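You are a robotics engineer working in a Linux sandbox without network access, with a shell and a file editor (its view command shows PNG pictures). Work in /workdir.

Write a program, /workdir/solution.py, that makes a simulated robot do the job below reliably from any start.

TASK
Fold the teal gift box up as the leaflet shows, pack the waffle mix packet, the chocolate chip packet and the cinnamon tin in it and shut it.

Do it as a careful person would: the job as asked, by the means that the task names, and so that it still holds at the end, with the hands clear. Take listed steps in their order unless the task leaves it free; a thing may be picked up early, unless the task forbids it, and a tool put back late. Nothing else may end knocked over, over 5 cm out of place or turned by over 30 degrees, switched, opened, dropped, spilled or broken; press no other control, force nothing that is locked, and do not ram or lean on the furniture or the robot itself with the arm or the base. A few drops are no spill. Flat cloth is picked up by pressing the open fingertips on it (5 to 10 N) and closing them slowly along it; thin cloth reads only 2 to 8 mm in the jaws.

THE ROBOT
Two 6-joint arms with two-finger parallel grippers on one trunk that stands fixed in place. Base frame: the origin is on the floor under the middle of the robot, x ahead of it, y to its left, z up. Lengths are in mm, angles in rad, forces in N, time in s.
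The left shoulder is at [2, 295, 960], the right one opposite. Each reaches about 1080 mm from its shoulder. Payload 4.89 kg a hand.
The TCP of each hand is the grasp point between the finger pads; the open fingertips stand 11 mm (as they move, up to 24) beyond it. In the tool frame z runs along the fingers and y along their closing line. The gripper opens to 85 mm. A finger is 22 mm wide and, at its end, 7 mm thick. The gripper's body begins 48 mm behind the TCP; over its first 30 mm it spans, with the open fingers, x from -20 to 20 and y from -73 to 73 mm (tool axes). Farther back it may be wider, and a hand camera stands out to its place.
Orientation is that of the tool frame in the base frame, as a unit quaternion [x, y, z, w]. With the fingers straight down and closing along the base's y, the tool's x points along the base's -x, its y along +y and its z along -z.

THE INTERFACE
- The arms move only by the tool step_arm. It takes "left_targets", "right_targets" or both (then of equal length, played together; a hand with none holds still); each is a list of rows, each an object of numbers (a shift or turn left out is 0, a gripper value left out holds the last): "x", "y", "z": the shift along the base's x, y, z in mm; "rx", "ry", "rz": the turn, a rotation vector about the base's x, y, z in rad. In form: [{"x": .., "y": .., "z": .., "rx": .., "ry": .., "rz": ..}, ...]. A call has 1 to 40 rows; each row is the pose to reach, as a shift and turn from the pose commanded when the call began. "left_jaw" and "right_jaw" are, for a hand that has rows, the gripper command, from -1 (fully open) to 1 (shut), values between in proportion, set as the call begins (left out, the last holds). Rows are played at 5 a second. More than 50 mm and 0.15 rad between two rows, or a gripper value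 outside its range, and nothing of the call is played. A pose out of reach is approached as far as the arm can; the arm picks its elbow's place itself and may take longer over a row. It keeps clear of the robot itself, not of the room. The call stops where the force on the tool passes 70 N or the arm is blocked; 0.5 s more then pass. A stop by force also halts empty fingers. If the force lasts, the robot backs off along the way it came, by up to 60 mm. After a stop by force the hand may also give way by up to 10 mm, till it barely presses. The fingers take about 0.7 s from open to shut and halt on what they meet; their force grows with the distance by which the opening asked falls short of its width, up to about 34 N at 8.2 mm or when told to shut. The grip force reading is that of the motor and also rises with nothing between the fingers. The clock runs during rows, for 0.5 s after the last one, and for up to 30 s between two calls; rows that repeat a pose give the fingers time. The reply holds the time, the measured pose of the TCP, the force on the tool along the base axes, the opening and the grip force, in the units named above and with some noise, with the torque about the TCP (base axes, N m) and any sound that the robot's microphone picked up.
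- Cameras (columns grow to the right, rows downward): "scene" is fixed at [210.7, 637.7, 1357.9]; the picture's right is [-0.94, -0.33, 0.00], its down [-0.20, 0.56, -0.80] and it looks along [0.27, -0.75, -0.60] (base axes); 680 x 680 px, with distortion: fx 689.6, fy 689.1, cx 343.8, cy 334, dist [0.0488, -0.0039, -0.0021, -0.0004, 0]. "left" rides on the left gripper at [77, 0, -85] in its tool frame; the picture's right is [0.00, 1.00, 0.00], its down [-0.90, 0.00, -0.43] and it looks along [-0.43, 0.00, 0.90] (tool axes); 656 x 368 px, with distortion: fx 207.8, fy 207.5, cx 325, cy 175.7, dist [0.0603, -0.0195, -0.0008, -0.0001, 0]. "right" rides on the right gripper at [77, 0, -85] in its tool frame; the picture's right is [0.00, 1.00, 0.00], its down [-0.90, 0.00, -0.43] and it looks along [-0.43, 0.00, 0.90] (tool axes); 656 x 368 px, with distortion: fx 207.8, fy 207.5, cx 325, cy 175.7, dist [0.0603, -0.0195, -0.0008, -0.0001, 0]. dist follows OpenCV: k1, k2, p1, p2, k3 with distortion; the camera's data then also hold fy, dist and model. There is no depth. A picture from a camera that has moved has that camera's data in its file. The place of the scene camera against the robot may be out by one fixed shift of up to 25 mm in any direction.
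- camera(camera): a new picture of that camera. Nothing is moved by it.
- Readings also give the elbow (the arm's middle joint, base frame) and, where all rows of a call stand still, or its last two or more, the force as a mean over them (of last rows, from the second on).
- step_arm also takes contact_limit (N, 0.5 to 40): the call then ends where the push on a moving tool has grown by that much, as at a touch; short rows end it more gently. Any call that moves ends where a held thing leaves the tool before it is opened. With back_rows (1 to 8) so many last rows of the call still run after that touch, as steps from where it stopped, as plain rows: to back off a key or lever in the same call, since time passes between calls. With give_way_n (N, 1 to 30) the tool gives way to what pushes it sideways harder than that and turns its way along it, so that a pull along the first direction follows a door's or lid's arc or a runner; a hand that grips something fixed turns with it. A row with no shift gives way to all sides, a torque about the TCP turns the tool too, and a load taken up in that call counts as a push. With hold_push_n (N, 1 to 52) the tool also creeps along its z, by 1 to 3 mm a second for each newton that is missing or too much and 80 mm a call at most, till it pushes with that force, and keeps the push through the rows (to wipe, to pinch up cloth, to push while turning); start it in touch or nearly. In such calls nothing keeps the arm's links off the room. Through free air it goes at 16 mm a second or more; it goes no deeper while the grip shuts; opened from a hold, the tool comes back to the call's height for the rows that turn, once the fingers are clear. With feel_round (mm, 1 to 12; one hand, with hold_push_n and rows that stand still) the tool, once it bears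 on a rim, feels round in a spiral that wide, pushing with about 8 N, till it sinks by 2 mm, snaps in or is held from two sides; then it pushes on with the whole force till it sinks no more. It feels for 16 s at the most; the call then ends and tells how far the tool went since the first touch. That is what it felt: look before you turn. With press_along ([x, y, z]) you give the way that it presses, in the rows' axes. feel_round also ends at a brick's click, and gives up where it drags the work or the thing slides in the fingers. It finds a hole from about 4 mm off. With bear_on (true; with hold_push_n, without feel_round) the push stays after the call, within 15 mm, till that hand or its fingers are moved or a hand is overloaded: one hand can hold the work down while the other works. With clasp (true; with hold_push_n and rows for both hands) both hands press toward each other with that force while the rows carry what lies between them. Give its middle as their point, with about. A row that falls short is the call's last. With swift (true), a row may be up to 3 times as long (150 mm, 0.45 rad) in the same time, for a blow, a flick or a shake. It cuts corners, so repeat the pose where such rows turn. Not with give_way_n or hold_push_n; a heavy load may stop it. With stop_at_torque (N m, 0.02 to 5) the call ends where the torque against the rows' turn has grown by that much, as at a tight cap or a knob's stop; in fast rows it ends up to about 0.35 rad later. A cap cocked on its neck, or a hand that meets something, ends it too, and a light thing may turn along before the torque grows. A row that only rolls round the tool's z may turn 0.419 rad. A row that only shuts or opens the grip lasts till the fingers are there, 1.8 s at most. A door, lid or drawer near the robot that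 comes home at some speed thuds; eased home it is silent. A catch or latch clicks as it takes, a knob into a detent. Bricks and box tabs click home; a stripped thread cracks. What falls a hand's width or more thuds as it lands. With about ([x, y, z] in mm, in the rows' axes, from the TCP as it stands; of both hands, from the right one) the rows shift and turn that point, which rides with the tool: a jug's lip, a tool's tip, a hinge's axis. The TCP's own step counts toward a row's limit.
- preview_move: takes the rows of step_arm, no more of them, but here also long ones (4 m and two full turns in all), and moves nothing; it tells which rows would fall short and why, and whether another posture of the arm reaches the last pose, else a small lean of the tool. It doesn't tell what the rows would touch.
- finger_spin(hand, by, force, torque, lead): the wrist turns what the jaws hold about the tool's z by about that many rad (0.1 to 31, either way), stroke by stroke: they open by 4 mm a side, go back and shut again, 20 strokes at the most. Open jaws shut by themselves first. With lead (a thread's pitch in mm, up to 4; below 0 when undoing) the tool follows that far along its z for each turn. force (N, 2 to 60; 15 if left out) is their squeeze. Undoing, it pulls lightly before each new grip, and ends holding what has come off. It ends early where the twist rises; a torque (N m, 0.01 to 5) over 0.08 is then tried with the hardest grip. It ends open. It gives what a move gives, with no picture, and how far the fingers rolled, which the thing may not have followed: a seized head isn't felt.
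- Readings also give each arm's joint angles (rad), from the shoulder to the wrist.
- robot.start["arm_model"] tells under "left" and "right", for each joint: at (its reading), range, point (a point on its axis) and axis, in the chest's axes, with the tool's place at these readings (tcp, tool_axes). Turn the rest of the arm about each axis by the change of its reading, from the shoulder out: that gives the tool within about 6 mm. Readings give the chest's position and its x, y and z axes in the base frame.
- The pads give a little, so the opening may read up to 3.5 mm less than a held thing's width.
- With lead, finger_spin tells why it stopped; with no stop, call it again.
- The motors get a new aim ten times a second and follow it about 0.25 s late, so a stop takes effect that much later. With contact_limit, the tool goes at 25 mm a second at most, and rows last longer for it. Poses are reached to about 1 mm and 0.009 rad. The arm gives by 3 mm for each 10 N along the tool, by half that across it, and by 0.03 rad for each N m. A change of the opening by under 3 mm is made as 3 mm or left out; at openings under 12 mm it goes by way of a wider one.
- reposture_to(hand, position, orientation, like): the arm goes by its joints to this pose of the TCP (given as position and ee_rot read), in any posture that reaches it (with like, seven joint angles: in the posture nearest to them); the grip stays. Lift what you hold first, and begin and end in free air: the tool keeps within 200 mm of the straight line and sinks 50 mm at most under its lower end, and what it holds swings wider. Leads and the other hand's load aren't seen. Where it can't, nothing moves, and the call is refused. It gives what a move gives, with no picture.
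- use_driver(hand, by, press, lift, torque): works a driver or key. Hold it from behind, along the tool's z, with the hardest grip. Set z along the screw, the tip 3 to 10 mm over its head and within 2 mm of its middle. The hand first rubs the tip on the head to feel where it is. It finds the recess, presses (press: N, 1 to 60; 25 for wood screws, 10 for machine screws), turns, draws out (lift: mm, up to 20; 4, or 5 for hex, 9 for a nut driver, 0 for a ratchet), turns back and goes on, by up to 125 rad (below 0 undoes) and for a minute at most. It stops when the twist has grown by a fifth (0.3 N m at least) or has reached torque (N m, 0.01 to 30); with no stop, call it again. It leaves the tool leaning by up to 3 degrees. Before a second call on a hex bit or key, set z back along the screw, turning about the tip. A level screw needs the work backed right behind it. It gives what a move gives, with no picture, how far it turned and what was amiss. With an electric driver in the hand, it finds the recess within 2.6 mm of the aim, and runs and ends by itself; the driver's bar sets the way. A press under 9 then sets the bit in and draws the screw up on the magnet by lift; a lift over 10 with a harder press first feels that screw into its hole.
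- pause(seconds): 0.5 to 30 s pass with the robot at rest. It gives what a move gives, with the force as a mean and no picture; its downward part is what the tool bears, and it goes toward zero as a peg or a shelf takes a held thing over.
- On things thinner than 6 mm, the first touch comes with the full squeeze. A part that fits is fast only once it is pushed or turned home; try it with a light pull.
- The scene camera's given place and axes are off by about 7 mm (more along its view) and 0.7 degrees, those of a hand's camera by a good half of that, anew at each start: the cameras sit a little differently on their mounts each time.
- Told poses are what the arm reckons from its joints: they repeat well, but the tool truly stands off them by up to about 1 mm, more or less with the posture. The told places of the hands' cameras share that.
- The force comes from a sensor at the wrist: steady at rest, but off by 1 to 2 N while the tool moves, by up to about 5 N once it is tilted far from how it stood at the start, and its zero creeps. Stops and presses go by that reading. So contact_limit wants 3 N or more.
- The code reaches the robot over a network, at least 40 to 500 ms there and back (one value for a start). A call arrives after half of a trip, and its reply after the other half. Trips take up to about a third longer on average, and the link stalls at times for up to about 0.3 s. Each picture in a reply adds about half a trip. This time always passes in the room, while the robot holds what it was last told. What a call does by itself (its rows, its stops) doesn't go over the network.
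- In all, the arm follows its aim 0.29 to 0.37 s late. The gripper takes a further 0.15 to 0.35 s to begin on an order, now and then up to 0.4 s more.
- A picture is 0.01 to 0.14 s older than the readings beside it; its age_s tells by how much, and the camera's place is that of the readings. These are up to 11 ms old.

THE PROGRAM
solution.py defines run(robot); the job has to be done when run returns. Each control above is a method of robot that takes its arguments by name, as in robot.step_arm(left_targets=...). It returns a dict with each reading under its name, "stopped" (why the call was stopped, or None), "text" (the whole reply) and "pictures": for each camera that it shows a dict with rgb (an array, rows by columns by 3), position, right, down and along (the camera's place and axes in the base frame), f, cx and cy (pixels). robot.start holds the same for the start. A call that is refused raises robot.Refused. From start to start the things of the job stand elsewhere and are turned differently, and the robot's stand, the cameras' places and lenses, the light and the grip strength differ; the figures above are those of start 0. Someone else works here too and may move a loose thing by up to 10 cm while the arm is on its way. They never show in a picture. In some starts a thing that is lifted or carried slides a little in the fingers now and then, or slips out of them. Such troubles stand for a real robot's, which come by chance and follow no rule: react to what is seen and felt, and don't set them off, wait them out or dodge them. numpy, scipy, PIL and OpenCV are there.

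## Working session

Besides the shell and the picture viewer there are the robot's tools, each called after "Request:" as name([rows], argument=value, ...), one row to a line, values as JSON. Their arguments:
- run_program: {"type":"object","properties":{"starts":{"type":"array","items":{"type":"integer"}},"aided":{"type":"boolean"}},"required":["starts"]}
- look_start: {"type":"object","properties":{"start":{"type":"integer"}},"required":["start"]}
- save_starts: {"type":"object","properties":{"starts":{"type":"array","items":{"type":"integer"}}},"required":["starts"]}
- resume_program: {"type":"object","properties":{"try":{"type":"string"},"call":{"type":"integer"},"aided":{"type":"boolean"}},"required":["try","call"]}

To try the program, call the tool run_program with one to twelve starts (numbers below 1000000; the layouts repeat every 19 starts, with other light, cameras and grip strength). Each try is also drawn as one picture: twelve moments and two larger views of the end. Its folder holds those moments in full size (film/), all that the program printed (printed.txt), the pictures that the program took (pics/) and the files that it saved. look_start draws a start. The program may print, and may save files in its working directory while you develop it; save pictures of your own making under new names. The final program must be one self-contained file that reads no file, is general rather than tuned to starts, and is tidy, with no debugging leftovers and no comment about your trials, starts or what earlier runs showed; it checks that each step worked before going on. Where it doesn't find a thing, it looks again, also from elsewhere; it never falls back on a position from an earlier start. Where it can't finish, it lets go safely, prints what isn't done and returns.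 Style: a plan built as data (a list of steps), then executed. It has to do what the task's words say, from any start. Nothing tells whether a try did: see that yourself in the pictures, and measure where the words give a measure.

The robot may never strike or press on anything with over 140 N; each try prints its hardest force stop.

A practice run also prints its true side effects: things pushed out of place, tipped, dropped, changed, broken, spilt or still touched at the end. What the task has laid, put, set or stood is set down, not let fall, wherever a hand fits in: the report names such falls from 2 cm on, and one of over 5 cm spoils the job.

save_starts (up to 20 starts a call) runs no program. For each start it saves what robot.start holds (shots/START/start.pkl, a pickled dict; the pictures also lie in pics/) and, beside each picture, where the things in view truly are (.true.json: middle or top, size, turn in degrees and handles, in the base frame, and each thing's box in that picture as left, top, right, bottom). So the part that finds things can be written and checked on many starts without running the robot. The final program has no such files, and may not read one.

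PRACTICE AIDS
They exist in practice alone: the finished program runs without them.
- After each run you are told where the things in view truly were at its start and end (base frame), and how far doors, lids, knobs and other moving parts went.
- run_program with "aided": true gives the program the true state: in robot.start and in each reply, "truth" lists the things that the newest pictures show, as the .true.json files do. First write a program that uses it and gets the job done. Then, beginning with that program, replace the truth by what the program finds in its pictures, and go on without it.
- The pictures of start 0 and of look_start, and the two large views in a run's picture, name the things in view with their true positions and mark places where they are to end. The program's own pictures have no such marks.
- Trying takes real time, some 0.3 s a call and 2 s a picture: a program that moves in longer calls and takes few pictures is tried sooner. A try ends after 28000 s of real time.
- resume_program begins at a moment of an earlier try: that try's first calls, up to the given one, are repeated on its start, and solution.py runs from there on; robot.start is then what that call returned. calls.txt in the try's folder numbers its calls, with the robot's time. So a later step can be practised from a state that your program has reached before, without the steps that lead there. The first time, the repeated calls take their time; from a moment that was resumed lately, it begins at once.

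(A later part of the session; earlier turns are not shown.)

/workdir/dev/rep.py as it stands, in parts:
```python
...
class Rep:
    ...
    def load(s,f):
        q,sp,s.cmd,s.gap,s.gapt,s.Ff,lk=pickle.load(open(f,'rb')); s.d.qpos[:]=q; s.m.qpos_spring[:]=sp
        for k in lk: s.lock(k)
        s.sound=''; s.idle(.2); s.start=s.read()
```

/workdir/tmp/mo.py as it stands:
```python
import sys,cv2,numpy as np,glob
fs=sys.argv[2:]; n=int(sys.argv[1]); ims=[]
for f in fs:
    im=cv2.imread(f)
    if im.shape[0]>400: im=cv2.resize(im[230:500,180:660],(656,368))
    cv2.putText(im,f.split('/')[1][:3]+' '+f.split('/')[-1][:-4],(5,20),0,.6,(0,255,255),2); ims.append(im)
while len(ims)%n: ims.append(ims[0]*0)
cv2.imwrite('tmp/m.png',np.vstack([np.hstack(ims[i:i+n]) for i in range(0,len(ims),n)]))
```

```bash
cd /workdir && cat dev/p4_setup.py dev/p7_plan.py dev/devtail.py
```

```text
# ---------------------------------------------------------------- looking about

TABLE_HEIGHT = 740     # a first guess; the pictures and a touch settle it


class Job:
    """The robot, and all that is known about the work."""

    def __init__(self, robot):
        self.robot, self.reply = robot, robot.start
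        self.hands = {sign: Hand(self, sign) for sign in SIDES}
        self.box = flat_box(0, 0, TABLE_HEIGHT, 0)
        self.table = None
        self.sightings = {}
        self.latched = set()
        self.clicks = 0

    def place(self):
        return vec(self.box['x'], self.box['y'])

    def free_height(self):
        """The height above the table from which the fingertips are clear of the box."""
        return 130 if self.box['back wall'] < 10 else 250

    def worker(self):
        """The hand that raises the front and back wall: the one farther from the box."""
        return self.hands[-1 if self.table.stations()[0][1] > -10 else 1]


def require(condition, otherwise):
    if not condition:
        raise Trouble(otherwise)


def stand_by(hand):
    """Takes a hand out of the other one's way."""
    job = hand.job
    rest = hand.over(vec(480, 400 * hand.sign, job.box['z'] + 260), attitude(0, 0, -90))
    if np.linalg.norm(hand.aim.place - rest.place) > 90:
        hand.lift_to(job.free_height())
        hand.move(rest)


def view_from(hand, x, y, height, roll=-90, tilt=0):
    """A picture with the camera at a place in the base frame, this high above the table."""
    axes = turn(Z, roll) @ attitude(tilt)
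    pose = hand.over(vec(x, y, hand.job.box['z'] + height), axes, CAMERA)
    hand.lift_to(hand.job.free_height())
    hand.move(pose, pose, gap=OPEN)
    return hand.view()


def scan(job, height, shift=0):
    """Pictures of the whole work area."""
    views = []
    for hand in job.hands.values():
        stand_by(hand.other)
        views += [view_from(hand, 480 + shift, hand.sign * (y + shift), height)
                  for y in (60, 230, 400)]
    return views


def survey(job):
    """Finds the blank, the table and the items, and calibrates the cameras on the blank."""
    views = scan(job, 300)
    box = find_blank(views, job.box['z'])
    if box is None:
        views += scan(job, 420, 40)
        box = find_blank(views, job.box['z'])
    require(box, 'the flat box was not found')
    x, y = placed([(50, 0)], vec(box['x'], box['y']), box['heading'])[0]
    for hand in job.hands.values():
        stand_by(hand.other)
        views += [view_from(hand, x - 30, y, 280, 0, 12),
                  view_from(hand, x, y - 30 * hand.sign, 280, 90, 12)]
    mounts = [hand.mount for hand in job.hands.values()]
    fit = fit_box(views, box, dict(x=20, y=20, z=20, heading=5), (14, 10, 6, 4, 3), mounts)
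    require(fit.share > 0.75, 'the pictures of the flat box do not agree')
    job.box = fit.box
    job.table = Table(views, job.box)
    guesses = [guess_item(job, item, views)[0] for item in ITEMS]

    job.box['z'] = feel_height(job, hand, guesses) - CARD
    job.box = fit_box(views, job.box, dict(x=20, y=20, heading=5), (8, 4, 3), mounts).box
    job.table = Table(views, job.box)
    job.sightings = {}
    for item in ITEMS:
        job.sightings[item] = search_item(job, item, views)
    job.surveyed(views)  #DEV


def feel_height(job, hand, sightings):
    """Touches the blank where no item lies."""
    def room(spot):
        place = placed([spot], job.place(), job.box['heading'])[0]
        return min(place[0] - 230, *(np.linalg.norm(place - seen.place) for seen in sightings))

    spot = placed([max([(0, 0), (85, 0), (50, 50), (50, -50), (150, 0)], key=room)],
                  job.place(), job.box['heading'])[0]
    at = [hand.over(vec(*spot, job.box['z'] + height), attitude()) for height in (130, 40, 20, -20)]
    hand.move(*at[:3], gap=SHUT)
    hand.feel(at[3])
    height = hand.pose().place[2] - tip_depth(SHUT)
    hand.lift_to(130)
    return height


def unclaimed(job, item, grid):
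    """The cells at which no other item is known to lie."""
    return ~grid.cover(footprint(other, *seen[:2], 8) for other, seen in job.sightings.items()
                       if other is not item and ITEMS.index(other) < ITEMS.index(item))


def guess_item(job, item, views):
    """Where an item may be by each of some views, the likeliest place first."""
    grid, table = Grid(*REACHED, 3), job.table
    open_top = table.grid.room(table.large) < 16
    open_top = cv2.resize((open_top & table.top).astype(np.uint8), grid.xy.shape[1::-1]) > 0
    allowed = open_top & unclaimed(job, item, grid)
    return sorted((find_item(item, view, job.box['z'], grid, allowed) for view in views),
                  key=lambda seen: -seen.score)


def look_for(job, item, view, place, radius):
    """The item's sighting near a place, or None."""
    grid = Grid(place - radius - 60, place + radius + 60, 2)
    near = np.linalg.norm(grid.xy - place, axis=-1) < radius
    seen = find_item(item, view, job.box['z'] + 1, grid, near & unclaimed(job, item, grid))
    job.saw(item, seen)  #DEV
    return seen if seen.score > SURE else None


def look_down_at(job, item, place, height):
    hand = job.hands[1 if place[1] > 0 else -1]
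    stand_by(hand.other)
    height = max(height, job.free_height() + 110)
    view = view_from(hand, np.clip(place[0], 380, 680), place[1] + 0.12 * height * hand.sign, height)
    return look_for(job, item, view, place, 130)


def search_item(job, item, views=()):
    """Finds an item in the given pictures or in new ones, and confirms a doubtful find."""
    for height, shift in ((0, 0), (360, -50), (420, 70)):
        views = scan(job, height, shift) if height else views
        guesses = guess_item(job, item, views)
        for guess in guesses[:3]:
            job.saw(item, guess)  #DEV
            if guess.score > SURE + 0.08:
                return guess
            seen = guess.score > 0.1 and look_down_at(job, item, guess.place, 240)
            if seen:
                return seen
    raise Trouble(f'the {item.name} was not found')


# ---------------------------------------------------------------- handling the items

GRASP_TILT = -18     # the wrist leans toward the camera's side, and so away from the open lid
CARRY = 34           # how high an item is carried over the table
SQUEEZE = 4          # how far the opening asked lies under an item's width


def grasp_pose(hand, item, place, roll, lift=0):
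    """The pose in which a hand holds an item whose underside is lift above the table."""
    return hand.over(vec(*place, hand.job.box['z'] + 7 + lift),
                     turn(Z, roll) @ attitude(GRASP_TILT), tips(item.width))


def rolls_for(hand, item, heading):
    """The rolls at which a hand's jaws close across an item."""
    if item is TIN:
        return range(-135, 46, 15)
    return [roll for roll in wrap(heading * hand.sign, 180) + vec(-180, 0) if -145 < roll < 55]


def crowding(job, hand, item, pose):
    """How far the open gripper would cut into the room that other things need."""
    balls = hand.balls(pose, item.width + 20)
    rotations, shifts = panel_frames(job.box)
    card = np.einsum('nij,nj->ni', rotations[EDGE_OWNER], EDGE_PLACE) + shifts[EDGE_OWNER]
    things = [card[card[:, 2] > job.box['z'] + 6]]
    cells = job.table.grid.points(job.box['z'] + 8)
    things.append(cells[job.table.large | job.table.grid.cover(
        footprint(other, *seen[:2]) for other, seen in job.sightings.items() if other is not item)])
    things = np.vstack(things)
    things = things[np.linalg.norm(things[:, :2] - pose.place[:2], axis=1) < 200]
    gaps = np.linalg.norm(things[:, None] - balls[:, :3], axis=-1) - balls[:, 3]
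    return max(0, 6 - gaps.min(initial=6))


def choose_grasp(job, item, seen, also=None):
    """The hand and roll with which to take an item; also is a place that it must reach too."""
    options = []
    for hand in job.hands.values():
        for roll in rolls_for(hand, item, seen.heading):
            cost = (10 * crowding(job, hand, item, grasp_pose(hand, item, seen.place, roll))
                    - hand.sign * (seen.place[1] - job.box['y']) / 20 + abs(roll + 30) / 20)
            options.append((cost, hand, roll))
    for _, hand, roll in sorted(options, key=lambda option: option[0]):
        stand_by(hand.other)
        pose = grasp_pose(hand, item, seen.place, roll)
        poses = [drawn_back(pose, 110), pose]
        if also:
            poses.append(grasp_pose(hand, item, also[0], parked_roll(hand, item, also[1])))
        if hand.reaches(*poses):
            return hand, roll
    raise Trouble(f'the {item.name} is out of reach')


def parked_roll(hand, item, heading):
    return -90 if heading else 0


def hover(hand, pose):
    """Brings the open hand to a place from which it sees what it will grip in a pose."""
    above, height = drawn_back(pose, 105), hand.job.free_height()
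    stand_by(hand.other)
    if np.linalg.norm(above.place - hand.aim.place) > 30:
        hand.lift_to(height)
        hand.move(shifted(above, Z * (height - 105)))
    hand.move(above, above, gap=OPEN)


def pick(job, item, also=None):
    """Looks at an item from close by and grips it. Returns the hand."""
    for _ in range(5):
        aim = job.sightings[item]
        hand, roll = choose_grasp(job, item, aim, also)
        hover(hand, grasp_pose(hand, item, aim.place, roll))
        seen = job.sightings[item] = (
            look_for(job, item, hand.view(), aim.place, 110)
            or look_down_at(job, item, aim.place, 300) or search_item(job, item))
        turned = 0 if item is TIN else wrap(seen.heading - aim.heading, 180) * hand.sign
        if np.linalg.norm(seen.place - aim.place) < 12 and abs(turned) < 10:
            break
    else:
        raise Trouble(f'the {item.name} does not stay in one place')
    pose = grasp_pose(hand, item, seen.place, roll + turned)
    hover(hand, pose)
    hand.move(drawn_back(pose, 70), drawn_back(pose, 30), step=20, gap=item.width + 20)
    require(not hand.move(pose, step=4, contact_limit=5), f'a finger met the {item.name}')
    hand.stay(2, gap=item.width - SQUEEZE)
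    job.note('gripped', item.name, hand.name, round(roll), hand.gap(), hand.reading('gripper_force'))  #DEV
    hand.holding = item
    return hand


def carry(hand, *poses):
    item = hand.holding
    hand.move(*poses, step=30)
    hand.job.note('carried', hand.gap(), hand.reading('gripper_force'))  #DEV
    if hand.gap() < item.width - SQUEEZE + 1.5:
        hand.holding = None
        raise Trouble(f'the {item.name} is not in the fingers')


def set_down(hand, slack):
    """Lowers a held item till it rests on something, and opens the fingers by slack."""
    item = hand.holding
    hand.move(hand.by(0, 0, 3 - hand.where(tips(item.width))[2]), step=2, contact_limit=3)
    hand.job.note('down', hand.where(tips(item.width)), hand.force(), bool(hand.job.reply['stopped']))  #DEV
    hand.stay(2, gap=item.width + slack)
    hand.holding = None


def in_the_way(job):
    needed = job.table.needed(job.box)
    return [item for item, seen in job.sightings.items()
            if (needed & job.table.grid.cover([footprint(item, *seen[:2], 5)])).any()]


def clear_space(job):
    """Puts aside the items that lie where the box will be worked on."""
    for _ in range(2 * len(ITEMS)):
        if not in_the_way(job):
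            return
        item = max(in_the_way(job), key=lambda item: item.length)
        place, heading = job.table.parking(item, job.sightings, job.table.needed(job.box))
        hand = pick(job, item, (place, heading))
        roll = parked_roll(hand, item, heading)
        carry(hand, hand.by(0, 0, CARRY))
        carry(hand, *(grasp_pose(hand, item, place, roll, lift) for lift in (CARRY, 9)))
        set_down(hand, 16)
        above = drawn_back(hand.aim, 105)
        hand.move(drawn_back(hand.aim, 30), above, above)
        job.sightings[item] = look_for(job, item, hand.view(), place, 60) or search_item(job, item)


# ---------------------------------------------------------------- laying the blank ready

def look_at_blank(job, hand):
    """Measures the flat blank anew."""
    stand_by(hand.other)
    x, y = placed([(60, 0)], job.place(), job.box['heading'])[0]
    views = [view_from(hand, x, y + 10 * hand.sign, 330, -90, 14)]
    for _ in range(2):
        box = find_blank(views, job.box['z'])
        fit = box and fit_box(views, box, dict(x=20, y=20, heading=5), (14, 8, 4, 3))
        if fit and fit.share > 0.8 and fit.matched > 150:
            job.box = fit.box
            job.fitted('blank', fit)  #DEV
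            return views[0]
        views = scan(job, 330)
    raise Trouble('the flat box was not found again')


def blank_ready(job):
    miss = job.place() - job.table.stations()[0]
    return -9 < miss[0] < 6 and abs(miss[1]) < 10 and abs(wrap(job.box['heading'])) < 4


def corner_pose(hand, end, quarters, place, heading, height, margin):
    """A shut finger in the corner between a side flap and the ear at one end of it."""
    half_u, half_v = (7, 11) if quarters % 2 else (11, 7)
    corner = (end * (56.7 + half_u + margin), hand.sign * (140 + half_v + margin))
    return hand.over(vec(*placed([corner], place, heading)[0], hand.job.box['z'] + height),
                     attitude(0, 0, heading * hand.sign + 90 * quarters))


def push_blank(job, way):
    """Takes the blank along a way, caged between two fingers that slide on the table."""
    start, heading = job.place(), wrap(job.box['heading'])
    paths = {}
    for hand in (job.worker(), job.worker().other):
        end = hand.sign * (1 if heading > 0 else -1)
        quarters = round((-55 - (heading + way[-1][1]) / 2 * hand.sign) / 90)
        paths[hand] = [corner_pose(hand, end, quarters, *leg, 0, 0.7)
                       for leg in [(start, heading)] + way]
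        above = [corner_pose(hand, end, quarters, start, heading, height, 12)
                 for height in (130, 20, 7, -6)]
        hand.lift_to(130)
        hand.move(*above[:3], gap=SHUT)
        hand.feel(above[3])
        paths[hand] = [shifted(pose, Z * (hand.where()[2] - 0.9)) for pose in paths[hand]]
    move_together({hand: poses[:1] for hand, poses in paths.items()}, 4)
    move_together({hand: poses[1:] + poses[-1:] for hand, poses in paths.items()}, 14)
    (job.box['x'], job.box['y']), job.box['heading'] = way[-1]
    for hand in job.hands.values():
        hand.move(hand.by(0, 3, 3), hand.by(0, 6, 130))


def slide_blank(job):
    """Slides and turns the blank till its front wall faces the robot."""
    for _ in range(5):
        view = look_at_blank(job, job.worker())
        for item, seen in job.sightings.items():
            job.sightings[item] = look_for(job, item, view, seen.place, 130) or seen
        if in_the_way(job):
            clear_space(job)
        elif blank_ready(job):
            return
        else:
            push_blank(job, job.table.slide(job.box, job.table.stations()[0]))


# ---------------------------------------------------------------- the plan

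Step = namedtuple('Step', 'name action arguments done')
LEFT, RIGHT = 1, -1


def folded(crease, least):
    return lambda job: job.box[crease] > least


def wall_stands(side):
    return lambda job: side in job.latched and job.box[f'{SIDES[side]} outer wall'] > 82


def is_shut(job):
    return job.box['back wall'] + job.box['lid'] > 175


PLAN = [
    Step('find the box and the items', survey, (), lambda job: len(job.sightings) == len(ITEMS)),
    Step('clear the work space', clear_space, (), lambda job: not in_the_way(job)),
    Step('lay the flat box ready', slide_blank, (), blank_ready),
    Step('raise the front wall', raise_front_wall, (), folded('front wall', 68)),
    Step('raise the back wall', raise_back_wall, (), folded('back wall', 64)),
    Step('bring the box between the hands', centre_box, (),
         lambda job: np.linalg.norm(job.place() - job.table.stations()[2]) < 12),
    *(Step(f'fold the {SIDES[side]} {end} ear in', fold_ear, (side, end),
           folded(f'{SIDES[side]} {end} ear', 70))
      for side in (LEFT, RIGHT) for end in ('back', 'front')),
    *(Step(f'fold and lock the {SIDES[side]} wall', fold_side_wall, (side,), wall_stands(side))
      for side in (RIGHT, LEFT)),
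    *(Step(f'pack the {item.name}', pack, (item,), lambda job, item=item: is_packed(job, item))
      for item in (WAFFLE, CHOCOLATE, TIN)),
    *(Step(f'fold the {SIDES[side]} wing', fold_wing, (side,),
           folded(f'{SIDES[side]} lid wing', 72)) for side in (LEFT, RIGHT)),
    Step('fold the tuck flap', fold_tuck, (LEFT,), folded('tuck flap', 40)),
    Step('shut the lid', shut_lid, (LEFT,), is_shut),
    Step('take the hands away', step_back, (), is_shut),
]


def let_go(job):
    """Puts down what is held, and takes both hands off the box, the holding one last."""
    for hand in sorted(job.hands.values(), key=lambda hand: hand.holding is not None):
        if hand.holding in ITEMS:
            set_down(hand, 8)
        elif hand.holding in PINCHED or not hand.holding and 3 < hand.gap() < 45:
            hand.grip(48)
        hand.holding = None
        if hand.where()[2] < job.free_height():
            hand.move(drawn_back(hand.aim, 50))
            hand.lift_to(job.free_height())


def run(robot):
    job = Job(robot)
    for number, step in enumerate(PLAN):
        if job.skips(number): continue  #DEV
        for attempt in range(4):
            try:
                if attempt:
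                    if job.gives_up(attempt): return  #DEV
                    let_go(job)
                    if job.box['front wall'] > 14:
                        look(job, *CREASES)
                job.begins(number, step)  #DEV
                step.action(job, *step.arguments)
                require(step.done(job), 'the check afterwards failed')
                break
            except (Trouble, robot.Refused) as trouble:
                print(f'{step.name}: {trouble}')
                job.note('TROUBLE', trouble, job.where_from())  #DEV
        else:
            let_go(job)
            print('Not done: ' + '; '.join(step.name for step in PLAN[number:]))
            return
    job.begins(len(PLAN), None)  #DEV


# ================= development only
import time as _time, base64 as _b64
RESUME = None; STOP = None; TRIES = 1
class _Robot:
    def __init__(s, r): s.r, s.n, s.start, s.Refused, s.truth, s.fresh, s.clock = r, 0, r.start, r.Refused, {}, set(), 0; s.take(r.start)
    def take(s, o):
        t = o.get('truth'); s.clock = o.get('clock', s.clock)
        if t:
            t = {x['name'].replace('teal gift box ', ''): x for x in (t.get('things', t) if isinstance(t, dict) else t)}
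            s.truth.update(t); s.fresh |= set(t)
    def __getattr__(s, k):
        def f(**kw):
            if k == 'step_arm': s.fresh = set()
            o = getattr(s.r, k)(**kw); s.n += 1; s.take(o); return o
        return f
_log = None
def _note(job, *a):
    global _log
    _log = _log or open('log.txt', 'w')
    print(f'[{job.robot.n}]', *[round(x, 1) if isinstance(x, float) else x for x in a], file=_log, flush=True)
def _told(job, hand, reply, rows, options):
    ex = [l for l in reply['text'].split('\n') if not l.startswith(('clock', 'left_', 'right_', 'chest', 'left joints', 'right joints', 'stops so far')) and 'changed by as much' not in l]
    f = np.linalg.norm(hand.reading('ft_force'))
    if ex or (f > 12 and 'hold_push_n' not in options and len(rows) > 1): job.note('  #', hand.name, ' | '.join(ex)[:170], hand.where(), 'F', hand.force())
def _saw(job, item, seen):
    t = job.robot.truth.get(item.name)
    job.note('saw', item.name[:4], seen.place, round(seen.heading), 'score %.2f' % seen.score, *(['err', seen.place - t['centre'][:2], round(wrap(seen.heading - t['yaw'], 180)), 'tilt', t['tilt']] if t else []))
def _short(n): return ''.join(w[0] for w in n.split()) if n != 'lid' else 'lid'
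def _fitted(job, tag, fit, views=None):
    b, T = fit.box, job.robot.truth; t = T.get('teal gift box'); s = ''
    if t and 'teal gift box' in job.robot.fresh: s = 'err ' + str(vec(b['x'] - t['centre'][0], b['y'] - t['centre'][1], wrap(b['heading'] - t['yaw'] - 90))) + (f" tilt {t['tilt']}" if t['tilt'] else '')
    ang = []
    for n in CREASES:
        tr = T[n]['now'] if n in job.robot.fresh else None
        if abs(b[n]) > 2.5 or (tr is not None and abs(tr) > 2.5):
            ang.append(f"{_short(n)}={b[n]:.0f}" + ('?' if tr is None else '' if abs(tr - b[n]) < 2.5 else f'({tr:.0f})'))
    if views: pickle.dump(dict(views=[vars(v) | dict(rgb=v.rgb.astype(np.uint8)) for v in views], prior=job.box, box=b, truth={k: T[k] for k in job.robot.fresh}), open(f'look{job.robot.n}.pkl', 'wb'))
    job.note('LOOK', tag, vec(b['x'], b['y'], b['heading']), s, f'n={fit.matched} {fit.share:.2f}', *ang)
def _surveyed(job, views):
    t = job.table; job.fitted('survey', Fit(job.box, {}, 0, 0))
    job.note('z', job.box['z'], 'table', t.near, t.right, t.left, *t.stations(), *[h.mount for h in job.hands.values()])
    pickle.dump(dict(views=[vars(v) | dict(rgb=v.rgb.astype(np.uint8)) for v in views], box=job.box, truth=job.robot.truth), open('survey.pkl', 'wb'))
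def _state(job):
    return dict(box=job.box, table=job.table and {k: (np.packbits(v), v.shape) if isinstance(v, np.ndarray) else v for k, v in vars(job.table).items() if k != 'grid'},
                sightings={i.name: tuple(s) for i, s in job.sightings.items()}, latched=job.latched,
                hands={k: (h.mount, tuple(h.aim), h.holding) for k, h in job.hands.items()}, reply={k: v for k, v in job.reply.items() if k not in ('pictures', 'truth')},
                extra={k: v for k, v in vars(job).items() if k not in ('robot', 'reply', 'hands', 'box', 'table', 'sightings', 'packed', 'latched')})
def _begins(job, number, step):
    job.note('=====', number, step and step.name, 't', round(job.robot.clock), 'real', round(_time.time() - _T0))
    pickle.dump((number, job.robot.n, _state(job)), open(f'state{number}_{job.robot.n}.pkl', 'wb'))
    if STOP is not None and number >= STOP: raise _Stop
def _skips(job, number):
    if not RESUME: return False
    n, job.robot.n0, st = pickle.loads(_b64.b64decode(RESUME))
    if number == 0:
        job.robot.n = job.robot.n0; I = {i.name: i for i in ITEMS}
        job.box, job.latched, job.reply = st['box'], st['latched'], st['reply']; vars(job).update(st['extra'])
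        job.table = Table.__new__(Table); job.table.grid = Grid(*REACHED, 4)
        for k, v in st['table'].items(): setattr(job.table, k, np.unpackbits(v[0])[:np.prod(v[1])].reshape(v[1]) > 0 if isinstance(v, tuple) else v)
        job.sightings = {I[k]: Sighting(*v) for k, v in st['sightings'].items()}
        for k, (m, a, h) in st['hands'].items(): job.hands[k].mount, job.hands[k].aim, job.hands[k].holding = m, Pose(*a), h
    return number < n
def _peek(job, tag, hand):
    job.robot.camera(camera='scene'); job.robot.camera(camera=hand.name); T = job.robot.truth; t = T['teal gift box']
    job.note('peek', tag, vec(t['centre'][0] - job.box['x'], t['centre'][1] - job.box['y'], wrap(t['yaw'] + 90 - job.box['heading'])), *[f"{_short(n)}={T[n]['now']:.0f}" for n in CREASES if n in job.robot.fresh and abs(T[n]['now'] - job.box[n]) > 4], hand.force())
Job.peek = _peek
Job.gives_up = lambda job, attempt: attempt >= TRIES
Job.where_from = lambda job: ' > '.join(f'{f.name}:{f.lineno}' for f in traceback.extract_tb(__import__('sys').exc_info()[2])[1:])
class _Stop(BaseException): pass
Job.note, Job.told, Job.saw, Job.fitted, Job.surveyed, Job.begins, Job.skips = _note, _told, _saw, _fitted, _surveyed, _begins, _skips
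_run = run
def run(robot):
    global _T0; _T0 = _time.time()
    try: _run(_Robot(robot))
    except _Stop: pass
```

```bash
cd /workdir && cat dev/p5_fold.py; cat build.py lg.sh
```

```text
# ---------------------------------------------------------------- holding and measuring the box

UPRIGHT = attitude(0, 0, -90)
PINCHED = ('front wall', 'side wall', 'lid')     # what a hand holds between its jaws


def release(hand):
    """Lets go of the box, and lifts the fingers out of it."""
    if hand.holding in PINCHED:
        hand.grip(48)
    if hand.holding:
        hand.move(hand.by(0, 0, 30), hand.by(0, 0, 100))
    hand.holding = None


def lookout(hand, u=10):
    """The pose above and beside the box in which a free hand waits and watches."""
    return hand.at((u, 235, 320), attitude(0, 30, -90), CAMERA)


def withdraw(hand):
    release(hand)
    if np.linalg.norm(hand.aim.place - lookout(hand).place) > 5:
        u, v, _ = hand.where()
        hand.lift_to(hand.job.free_height() if u > 20 and v < 190 else 110)
        hand.move(lookout(hand), lookout(hand), gap=OPEN)


def look(job, *creases):
    """Measures the box with the free hands' cameras; the creases named may have any angle."""
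    hands = [hand for hand in job.hands.values() if not hand.holding]
    options = {name: range(-40 if name == 'lid' else -10, 136, 5) for name in creases}
    leeway = dict(x=5, y=5, heading=3, **dict.fromkeys(CREASES, 2))
    leeway.update(dict.fromkeys(('front wall', 'back wall', 'lid', *creases), 8))
    views = []
    for shift in (0, -60, 60):
        for hand in hands:
            withdraw(hand)
            if shift:
                hand.move(*[lookout(hand, shift)] * 2)
            views.append(hand.view())
        silhouette, box = Silhouette(views, job.box), job.box
        if shift:
            for span in (120, 30, 8):
                offsets = np.linspace(-span, span, 13)
                box = silhouette.search(box, dict(x=box['x'] + offsets, y=box['y'] + offsets,
                                                  heading=box['heading'] + offsets / 4), 2)
        fit = fit_box(views, silhouette.search(box, options, 2), leeway)
        job.fitted(' '.join(hand.name for hand in hands), fit, views)  #DEV
        if fit.share > 0.7:
            job.box = fit.box
            return
    raise Trouble('the box does not look as it should')


def look_unheld(job, *creases):
    for hand in job.hands.values():
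        withdraw(hand)
    look(job, *creases)


def press_on(hand, what, u, v, axes, gap, force):
    """Holds the box down with the fingertips on a panel that lies flat."""
    poses = [hand.at((u, v, z), axes, tips(gap)) for z in (150, 26, 13, 8, -6)]
    hand.move(*poses[:4], gap=gap)
    hand.feel(poses[4])
    hand.bear_down(force)
    hand.holding = what


def pinch(hand, what):
    hand.stay(2, gap=SHUT)
    hand.holding = what
    hand.job.note('pinched', what, hand.gap(), hand.reading('gripper_force'), hand.force())  #DEV


def front_wall_grip(hand, angle=90):
    return hand.at(vec(-HALF_U, 50, 0) + 24 * rise(180 - angle), attitude(angle - 90, 0, -90))


def hold_front_wall(hand, angle=90):
    """Holds the box by its front wall, and that wall at an angle."""
    if hand.holding != 'front wall':
        look_unheld(hand.job)
        pose, out = front_wall_grip(hand, angle), -hand.frame()[:, 0]
        hand.move(*(shifted(pose, 6 * out + z * Z) for z in (110, 45)), gap=50)
        hand.move(shifted(pose, 4 * out + 10 * Z), pose, step=20)
        pinch(hand, 'front wall')
    hand.move(front_wall_grip(hand, angle))
    hand.job.box['front wall'] = angle


def tilt_box(holder, edge, angles):
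    """Rolls the box, held by its front wall, about an edge on the holder's side."""
    holder.move(*(holder.swung(front_wall_grip(holder), vec(0, *edge), turn(X, -angle))
                  for angle in angles))


def bring_box(hand, place):
    """Slides the box by its front wall to a place, square to the robot."""
    hold_front_wall(hand)
    lifted = hand.by(0, 0, 1.5)
    hand.job.box.update(x=place[0], y=place[1], heading=0)
    goal = front_wall_grip(hand)
    hand.move(lifted, shifted(goal, 1.5 * Z), goal, step=12)


# ---------------------------------------------------------------- the front and the back wall

OVERFOLD = 146     # from here these two walls spring back to nearly upright


def springs_back_to(angle):
    """About where a crease comes to rest after it was bent this far."""
    return max(0, 0.6 * (angle - 14))


def lift_front_edge(hand):
    """Presses a fingertip against the front wall's edge and swings it up by friction."""
    box, axes, push = hand.job.box, attitude(1, 0, -90), 6
    face, first = tips() + 7 * np.sign(axes[0, 1]) * Y, box['front wall']
    edge = -HALF_U - WALL * cos(first)

    def finger(u, z):
        return hand.at((u, 30, z), axes, face)

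    def swing(angles):
        """Follows the edge round the crease, and returns how much push is then missing."""
        hand.move(*(finger(u + WALL * (cos(first) - cos(angle)),
                           z + WALL * (sin(angle) - sin(first))) for angle in angles))
        return push - (idle - hand.force()) @ rise(-angles[-1])

    hand.move(*(finger(edge - 11, z) for z in (150, 26, 11, 5)), gap=SHUT)
    hand.feel(finger(edge - 11, -5))
    z, idle = hand.where(face)[2], hand.force() * X
    hand.feel(finger(edge + 7, z), 4, 1.2)
    u = hand.where(face)[0] + 1.5
    for _ in range(8):
        missing = swing([first] * 3)
        if missing < 1:
            break
        u += min(1.7, missing / 3 + 0.3)
    hand.job.note('edge', u - edge, hand.where(face), idle, hand.force())  #DEV
    for angle in np.arange(first, 46, 12):
        missing = swing(angle + vec(3, 6, 9, 12, 12))
        hand.job.note('  lift', angle + 12, missing, hand.force())  #DEV
        box['front wall'] = max(first, springs_back_to(angle + (12 if missing < 4 else 3)))
        if missing >= 4:
            break
        u += np.clip(missing / 3, -1, 1)
    hand.move(hand.by(-20, 0, 25), hand.by(-20, 30, 90))


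def overfold_front_wall(hand):
    """Sweeps the front wall well past upright with the inner face of an open finger."""
    def finger(point, pitch, lean=0):
        axes = attitude(pitch, lean, -90)
        return hand.at(point, axes, pad(axes, -X, OPEN))

    def against(angle):
        along, outward = rise(180 - angle), rise(270 - angle)
        return finger(vec(-HALF_U, 50, 1) + np.interp(angle, (10, 40), (50, 45)) * along + outward,
                      np.interp(angle, (60, 130), (-25, -5)), np.interp(angle, (30, 90), (0, 25)))

    first = np.clip(hand.job.box['front wall'] - 14, 8, 25)
    hand.move(*(finger((u, 50, z), -25) for u, z in ((-125, 130), (-132, 45), (-123, 9))), gap=OPEN)
    hand.move(*map(against, np.linspace(first, OVERFOLD, 24)), against(OVERFOLD))
    hand.move(*map(against, np.linspace(OVERFOLD, 55, 11)))
    hand.move(hand.by(0, 10, 90))
    hand.job.box['front wall'] = 78


def raise_front_wall(job):
    hand = job.worker()
    for _ in range(4):
        look_unheld(job)
        press_on(hand.other, 'floor', 22, 35, attitude(), OPEN, 40)
        if job.box['front wall'] < 14:
            lift_front_edge(hand)
        if job.box['front wall'] >= 14:
            overfold_front_wall(hand)
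            return look(job, 'front wall')
    raise Trouble('its edge did not come up')


def on_lid(wall, lid, along, behind=0):
    """A point along the lid from its crease, at these angles of the back wall and the lid."""
    return (vec(HALF_U, 0, CARD / 2) + WALL * rise(wall) + along * rise(wall + lid)
            + behind * rise(wall + lid - 90))


def lid_grip(hand, wall, lid, along, v=50):
    return hand.at(on_lid(wall, lid, along) + v * Y, attitude(90 - wall - lid, 0, -90))


def scoop_lid(hand):
    """Gets a finger under the tuck flap of the tilted box, lifts it and grips flap and lid."""
    axes = attitude(30, 0, -90)

    def finger(point):
        return hand.at(point + 50 * Y, axes, pad(axes, X, OPEN))

    hand.move(finger(vec(220, 20, 200)), finger(vec(270, 0, 120)), gap=OPEN)
    tilt_box(hand.other, (137.5, 3.3), (3, 6, 9, 12, 14))
    hand.move(finger(vec(288, 0, 55)), finger(vec(283, 0, 22)), step=20)
    hand.move(finger(vec(270, 0, 10)), finger(vec(257, 0, 8)), step=10)
    tilt_box(hand.other, (137.5, 3.3), (10, 6, 3, 0))
    hand.move(*(finger(on_lid(0.3 * angle, 0.7 * angle, 162, 1)
                       - np.interp(angle, (15, 60), (38, 48)) * rise(60))
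                for angle in np.linspace(15, 57, 12)))
    pose, behind = lid_grip(hand, 16, 44, 92), hand.frame() @ rise(-30)
    for gap, short in ((50, 8), (20, 4), (8, 0)):
        hand.move(*[drawn_back(shifted(pose, -behind * gap / 2), short)] * 2, gap=gap)
    hand.move(*[pose] * 4, gap=SHUT)
    hand.holding = 'lid'
    hand.job.box.update({'back wall': 16, 'lid': 44})


def seize_lid(hand):
    """Comes over the end of the raised tuck flap and grips flap and lid together."""
    wall, lid = hand.job.box['back wall'], hand.job.box['lid']
    hand.move(lid_grip(hand, wall, lid, 200), lid_grip(hand, wall, lid, 110), gap=OPEN)
    hand.move(*[lid_grip(hand, wall, lid, 100)] * 3, gap=13)
    hand.move(lid_grip(hand, wall, lid, 92), step=2, contact_limit=3)
    pinch(hand, 'lid')


def raise_back_wall(job):
    """Overfolds the back wall, with the lid for a handle."""
    hand = job.worker()
    holder = hand.other
    if job.box['back wall'] + job.box['lid'] < 40:
        bring_box(holder, job.table.stations()[1])
        scoop_lid(hand)
        release(holder)
        job.box['front wall'] = 78
        press_on(holder, 'side flap', 0, 178, attitude(0, 10, -90), 70, 30)
    else:
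        press_on(holder, 'side flap', 0, 178, attitude(0, 10, -90), 70, 30)
        seize_lid(hand)
    wall, lid = job.box['back wall'], job.box['lid']
    hand.move(*(lid_grip(hand, wall + (90 - wall) * share,
                         lid * np.interp(share, (0, 0.46, 1), (1, 0.23, 0)), 91)
                for share in np.linspace(0, 1, 14)))
    job.box.update({'back wall': 90, 'lid': 0})
    hand.stay(4, hold_push_n=6)
    along = hand.where()[2] - on_lid(90, 0, 0)[2] - 1.5
    job.note('lid held at', along, hand.force())  #DEV
    require(80 < along < 100, 'the lid is not in the fingers')
    hand.move(*(lid_grip(hand, *angles, along) for angles in np.linspace((90, -5), (153, -33), 15)))
    hand.move(*(lid_grip(hand, *angles, along) for angles in np.linspace((153, -33), (80, 22), 12)))
    hand.move(lid_grip(hand, 82, 3, along), step=10)
    hand.grip(OPEN)
    release(hand)
    job.box.update({'back wall': 75, 'lid': 0})
    look(job, 'back wall', 'lid')


def centre_box(job):
    bring_box(job.worker(), job.table.stations()[2])
    look(job)


# ---------------------------------------------------------------- the ears and the side walls

def fold_ear(job, side, end):
    """Sweeps an ear inward, low down, so that its wall isn't pushed over."""
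    hand, name = job.hands[side], f'{SIDES[side]} {end} ear'
    hold_front_wall(hand.other, 84)
    sign, wall = (1 if end == 'back' else -1), job.box[f'{end} wall']
    pitches, leans, low = {'back': ((16, 2, -20, -24), (38, 15), 11),
                           'front': ((-8, -2, 8, 14), (18, 12), 16)}[end]
    up, inward = (rise(angle) * (sign, 1, 1) for angle in (wall, wall + 90))

    def finger(angle, clearance=0):
        along = cos(angle) * Y + sin(angle) * inward
        behind = sin(angle) * Y - cos(angle) * inward
        axes = attitude(np.interp(angle, (0, 25, 80, 130), pitches),
                        np.interp(angle, (70, 130), leans), -90)
        height = low + 10 * max(0, sin(angle))
        point = (vec(sign * HALF_U, EAR_V, 1) + 35 * along + height * up
                 + (np.abs(behind @ axes) @ (9, 8, 0) + 1 + clearance) * behind)
        return hand.at((*point[:2], height), axes)

    first = np.clip(job.box[name] - 10, -10, 40)
    hand.move(hand.at((0, 200, 150), attitude(0, 30, -90)), drawn_back(finger(first, 12), 100),
              finger(first, 12), gap=SHUT)
    hand.move(*map(finger, np.linspace(first, 165, 18)))
    hand.move(*map(finger, np.linspace(165, 70, 9)), drawn_back(finger(70, 4), 110))
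    hand.move(hand.by(0, 60, 30))
    job.box[name] = 87
    look(job, name)


def press_ears(hand):
    """Bears on the slanted tops of two ears, which pulls the front and back wall upright."""
    def fingers(z, gap):
        return hand.at((0, 89, z), UPRIGHT, tips(gap))

    hand.move(hand.at((-25, 89, 110), UPRIGHT), fingers(70, 76), gap=76)
    hand.move(fingers(55, 76), step=1.5, contact_limit=3)
    for gap, z in ((62, 58), (48, 55.5), (36, 52.5), (26, 50)):
        hand.move(*[fingers(z, gap)] * 3, gap=gap)
    hand.bear_down(15)
    hand.holding = 'ears'
    hand.job.note('ears pressed', hand.where(tips(26)))  #DEV
    hand.job.box.update({'front wall': 91, 'back wall': 91})


def hold_side_wall(hand):
    if hand.holding != 'side wall':
        look_unheld(hand.job)
        hand.move(*(hand.at((-10, 88.6, z), attitude()) for z in (130, 70, 20)), gap=40)
        pinch(hand, 'side wall')


def swing_side_flap(hand, angles):
    """Leads a shut finger, under the side flap, round the flap's crease."""
    radii = np.interp(angles, (13, 25, 45, 65, 85), (104, 98, 87, 79, 77))
    hand.move(*(hand.at((0, HALF_V + radius * cos(angle), radius * sin(angle)), attitude(0, 45))
                for radius, angle in zip(radii, angles)))


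def scoop_side_flap(hand):
    """Gets a finger under the side flap while the other hand tilts the box, and stands it up."""
    holder, level, axes = hand.other, hand.other.aim, attitude(0, 45)

    def tilt(angles):
        holder.move(*(holder.swung(level, HALF_V * Y, turn(X, -angle)) for angle in angles))

    hand.move(hand.at((0, 231, 130), axes), hand.at((0, 226, 12), axes), gap=SHUT)
    tilt((4, 8, 11))
    hand.move(hand.at((0, 195, 9), axes), hand.at((0, 193, 24), axes), step=12)
    tilt((7, 3, 0))
    swing_side_flap(hand, np.linspace(13, 83, 14))


def roll_inner_wall(hand):
    """One finger backs the outer wall while the other curls the inner wall over and down."""
    for v, z, lean, gap in ((95.8, 64, 45, 22), (93.8, 48, 45, 48), (92.8, 36, 32, 50),
                            (92.8, 25, 18, 42), (92.8, 17, 8, 26), (93.8, 15, 0, 13)):
        axes = attitude(0, lean)
        hand.move(*[hand.at((0, v, z), axes, pad(axes, Y, gap))] * 2, step=8, gap=gap)


def press_wall_home(hand, clicks):
    """Pushes the doubled wall down with the palm, lightly pinched, till both tabs click."""
    job, slanted = hand.job, attitude(-43)
    hand.move(hand.at((10, 89, 22), attitude(-15)), hand.at((28, 89, 26), slanted))
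    hand.grip(5)
    if hand.other.holding == 'ears':
        release(hand.other)
    hand.move(hand.at((28, 89, 11), slanted), step=1.5, contact_limit=9)
    for _ in range(14):
        if job.clicks >= clicks + 2 or hand.force()[2] > 50:
            break
        hand.move(hand.by(0, 0, -1.6))
    job.note('home', job.clicks - clicks, hand.where(), hand.force())  #DEV
    hand.move(hand.by(0, 0, 4))
    hand.grip(40)
    hand.move(hand.at((10, 89, 30), attitude(-15)), hand.at((-10, 89, 110), attitude()))


def fold_side_wall(job, side):
    hand, name = job.hands[side], SIDES[side]
    holder, first = hand.other, -side not in job.latched
    if first:
        hold_front_wall(holder)
    else:
        hold_side_wall(holder)
    scoop_side_flap(hand)
    if first:
        swing_side_flap(hand, np.linspace(83, 25, 7))
        hand.move(hand.at((0, 191, 25), attitude(0, 45)))
        release(holder)
        press_ears(holder)
        swing_side_flap(hand, np.linspace(20, 83, 12))
    clicks = job.clicks
    roll_inner_wall(hand)
    press_wall_home(hand, clicks)
    panels = [f'{name} {part}' for part in ('outer wall', 'wall top', 'inner wall')]
    job.box.update(dict.fromkeys(panels, 90), **{'front wall': 88, 'back wall': 88})
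    look(job, *panels)
    if job.clicks >= clicks + 2:
        job.latched.add(side)
"""build.py [final] [stop=N] [resume=runs/X/stateN_C.pkl] [files...]"""
import sys,re,glob,base64
final='final' in sys.argv; opt=dict(a.split('=') for a in sys.argv if '=' in a)
parts=[a for a in sys.argv[1:] if a.endswith('.py')] or sorted(glob.glob('dev/p?_*.py'))+([] if final else ['dev/devtail.py'])
s=''.join(open(p).read() for p in parts)
if final: s=''.join(l for l in s.splitlines(True) if not l.rstrip().endswith('#DEV'))
if 'stop' in opt: s=s.replace('STOP = None',f"STOP = {opt['stop']}")
if 'tries' in opt: s=s.replace('TRIES = 1',f"TRIES = {opt['tries']}")
if 'resume' in opt: s=s.replace('RESUME = None',f"RESUME = {base64.b64encode(open(opt['resume'],'rb').read())!r}")
open('solution.py','w').write(s); compile(s,'solution.py','exec'); print(len(s.splitlines()),'lines')
# lg.sh run start [from-step] ; B=1 keeps body angles
F='s/xxxx//'; [ -z "$B" ] && F='s/ (l|r)(fe|be|ow|wt|iw)=[-0-9]+\??( |$)/ /g; s/ (l|r)(fe|be|ow|wt|iw)=[-0-9]+\??( |$)/ /g; s/ (l|r)(fe|be)=[-0-9]+\([0-9]+\)//g'
awk -v s="===== ${3:-0} " 'index($0,s){f=1} f' runs/$1_start$2/log.txt | grep -v "carried" | sed -E "s/; the commanded pose is now the measured one//; s/ n=[0-9]+//; s/stopped in row ([0-9]+) \([a-z]+ hand\)/stop r\1/; $F; s/  +/ /g" | cut -c1-${W:-200}
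```

```bash
cd /workdir && cat runs/046_start37/calls.txt | tail -40 | cut -c1-260; python3 tmp/mo.py 3 runs/046_start37/pics/{501,504}_scene.png runs/046_start37/pics/{502,505,509,513}_left.png
```

```text
419 786.3 s step_arm
420 787.9 s step_arm
421 789.9 s step_arm
422 790.8 s step_arm
423 792.6 s step_arm
424 796.6 s step_arm
425 799.1 s step_arm
426 800.7 s step_arm
427 801.9 s step_arm
428 802.9 s step_arm
429 805.5 s step_arm
430 805.7 s camera
431 809.2 s step_arm
432 812.8 s step_arm
433 814.4 s step_arm
434 816.1 s step_arm
435 818.5 s step_arm
436 818.7 s camera
437 818.9 s camera
438 821.4 s step_arm
439 821.5 s camera
440 821.8 s camera
441 824.3 s step_arm
442 824.5 s camera
443 824.7 s camera
444 827.2 s step_arm
445 827.3 s camera
446 827.6 s camera
447 829.5 s step_arm
448 829.6 s camera
449 829.9 s camera
450 831.6 s step_arm
451 833.0 s step_arm
452 835.0 s step_arm
453 835.2 s camera
454 837.4 s step_arm
455 838.6 s step_arm
456 840.2 s step_arm
457 840.4 s camera
458 840.6 s camera
```

View /workdir/tmp/m.png

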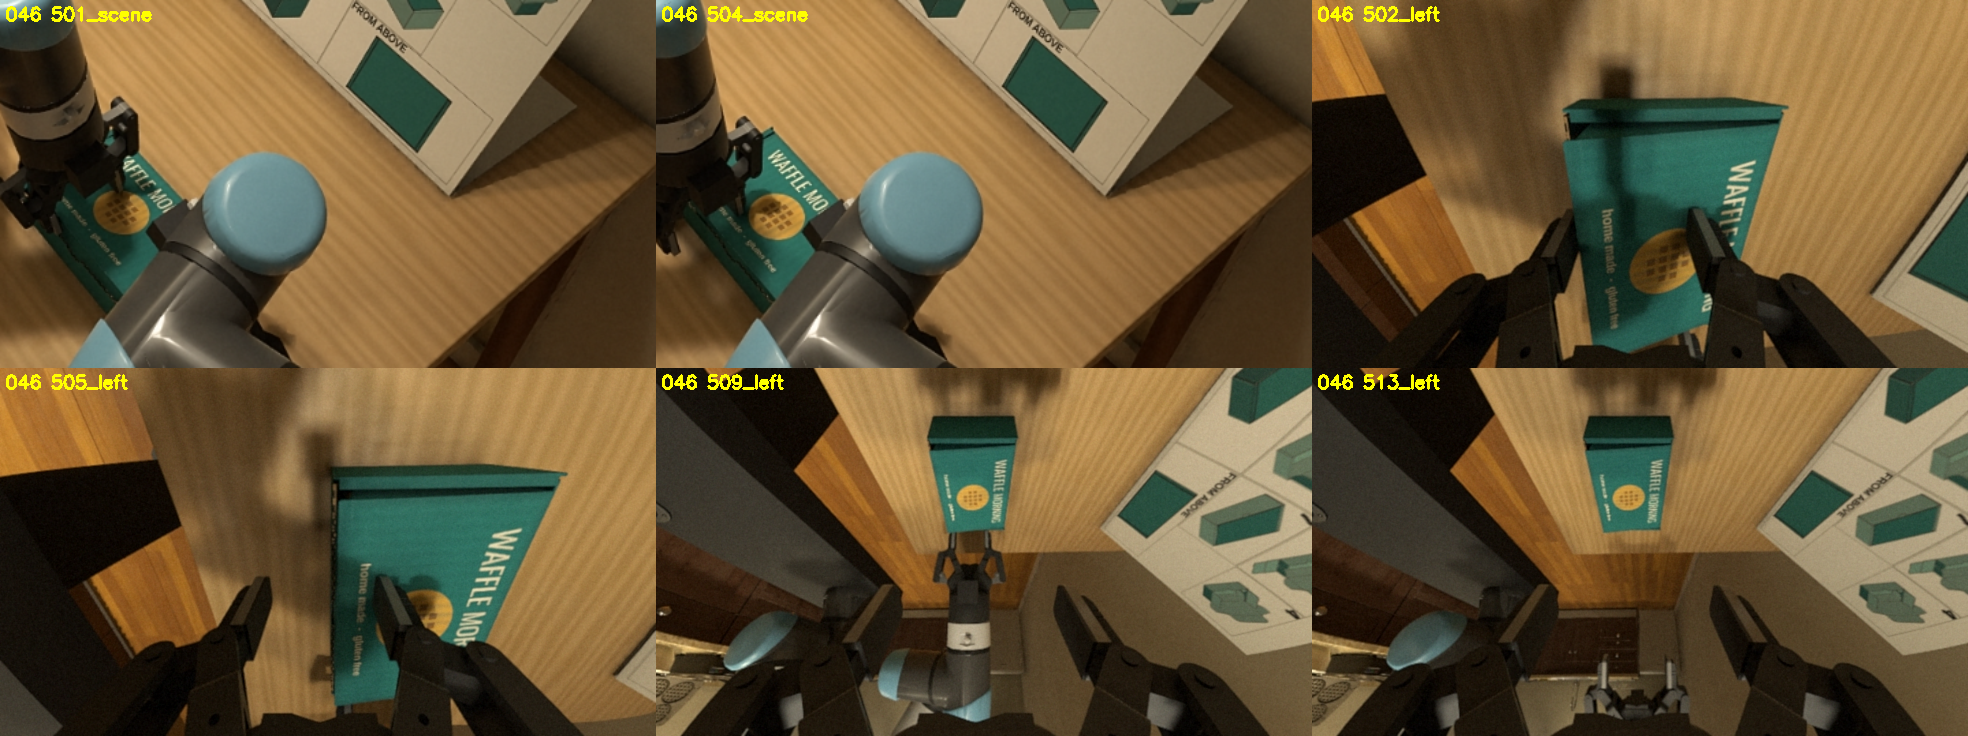

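```bash
cd /workdir && grep -h -E "packed|saw" runs/04[45]_start37/log.txt | tail -12; python3 - <<'E'
import pickle,numpy as np
d=pickle.load(open('runs/046_start37/look458.pkl','rb')) if 0 else None
E
tail -5 runs/046_start37/printed.txt; ls runs/045_start37 | head -30
```

```text
[371] saw cinn [676.  207.5] 0 score 0.86 err [-1.   1.5] -9 tilt 0
[375] saw cinn [675. 209.] 0 score 0.35 err [-2.  3.] -9 tilt 0
[378] saw cinn [676. 208.] 0 score 0.99 err [-1.  2.] -9 tilt 0
[382] saw cinn [675.  208.5] 0 score 0.35 err [-2.   2.5] -9 tilt 0
[385] saw cinn [676.  207.5] 0 score 1.00 err [-1.   1.5] -9 tilt 0
[389] saw cinn [674.5 207.5] 0 score 0.35 err [-2.5  1.5] -9 tilt 0
[392] saw cinn [676. 207.] 0 score 1.04 err [-1.  1.] -9 tilt 0
[396] saw cinn [674.  209.5] 0 score 0.32 err [-3.   3.5] -9 tilt 0
[399] saw cinn [676.  207.5] 0 score 0.96 err [-1.   1.5] -9 tilt 0
[368] saw cinn [675.5 207.5] 0 score 0.49 err [-1.5  1.5] -9 tilt 0
[385] saw cinn [512.9  -3.8] 0 score 0.93 err [-1.1  2.2] -38 tilt 0
[385] packed cinnamon tin [32.5 -8. ] 0.9
take the hands away: the check afterwards failed
calls.txt
film
film.png
log.txt
look376.pkl
look388.pkl
look400.pkl
look405.pkl
look417.pkl
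look430.pkl
look446.pkl
pics
printed.txt
solution.py
state14_362.pkl
state15_385.pkl
state16_400.pkl
state17_417.pkl
state18_430.pkl
```

```bash
cd /workdir && grep -h -E "packed|saw (waff|choc)" runs/044_start37/log.txt | tail -8; python3 - <<'E'
import pickle,numpy as np,sys
sys.path.insert(0,'.')
import importlib.util
d=pickle.load(open('runs/045_start37/look430.pkl','rb'))
T=d['truth']; b=T['teal gift box']; print(b)
for k in T:
    if 'packet' in k or 'tin' in k: print(k,T[k])
E
```

```text
[310] saw waff [655.5 280.5] 27 score 0.72 err [-2.5 -0.5] 1 tilt 0
[326] saw waff [472.4  31.4] -2 score 0.44 err [1.4 1.4] 0 tilt 0
[332] saw waff [472.9  54.9] 0 score 0.35 err [ 0.9 -0.1] 2 tilt 0
[332] packed waffle mix packet [-10.  49.] 0
[339] saw choc [722.5 141. ] 0 score 0.52 err [-2.5  1. ] 0 tilt 0
[355] saw choc [449.7  17.3] 166 score 0.23 err [-14.3  40.3] -12 tilt 0
[361] saw choc [502.7 -90.7] 136 score 0.30 err [ 38.7 -42.7] -46 tilt 0
[361] packed chocolate chip packet [-17. -52.] 0
{'name': 'teal gift box', 'centre': [482.0, 4.0, 741.0], 'size': [181.0, 112.0, 2.0], 'yaw': -92.0, 'tilt': 0, 'foot_top_z': [740.0, 742.0]}
chocolate chip packet {'name': 'chocolate chip packet', 'centre': [462.0, -49.0, 750.0], 'size': [70.0, 36.0, 17.0], 'yaw': -178.0, 'tilt': 0, 'foot_top_z': [742.0, 759.0]}
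cinnamon tin {'name': 'cinnamon tin', 'centre': [514.0, -7.0, 750.0], 'size': [40.0, 40.0, 17.0], 'yaw': -142.0, 'tilt': 0, 'foot_top_z': [742.0, 759.0]}
waffle mix packet {'name': 'waffle mix packet', 'centre': [472.0, 55.0, 751.0], 'size': [80.0, 44.0, 18.0], 'yaw': 179.0, 'tilt': 0, 'foot_top_z': [742.0, 760.0]}
```

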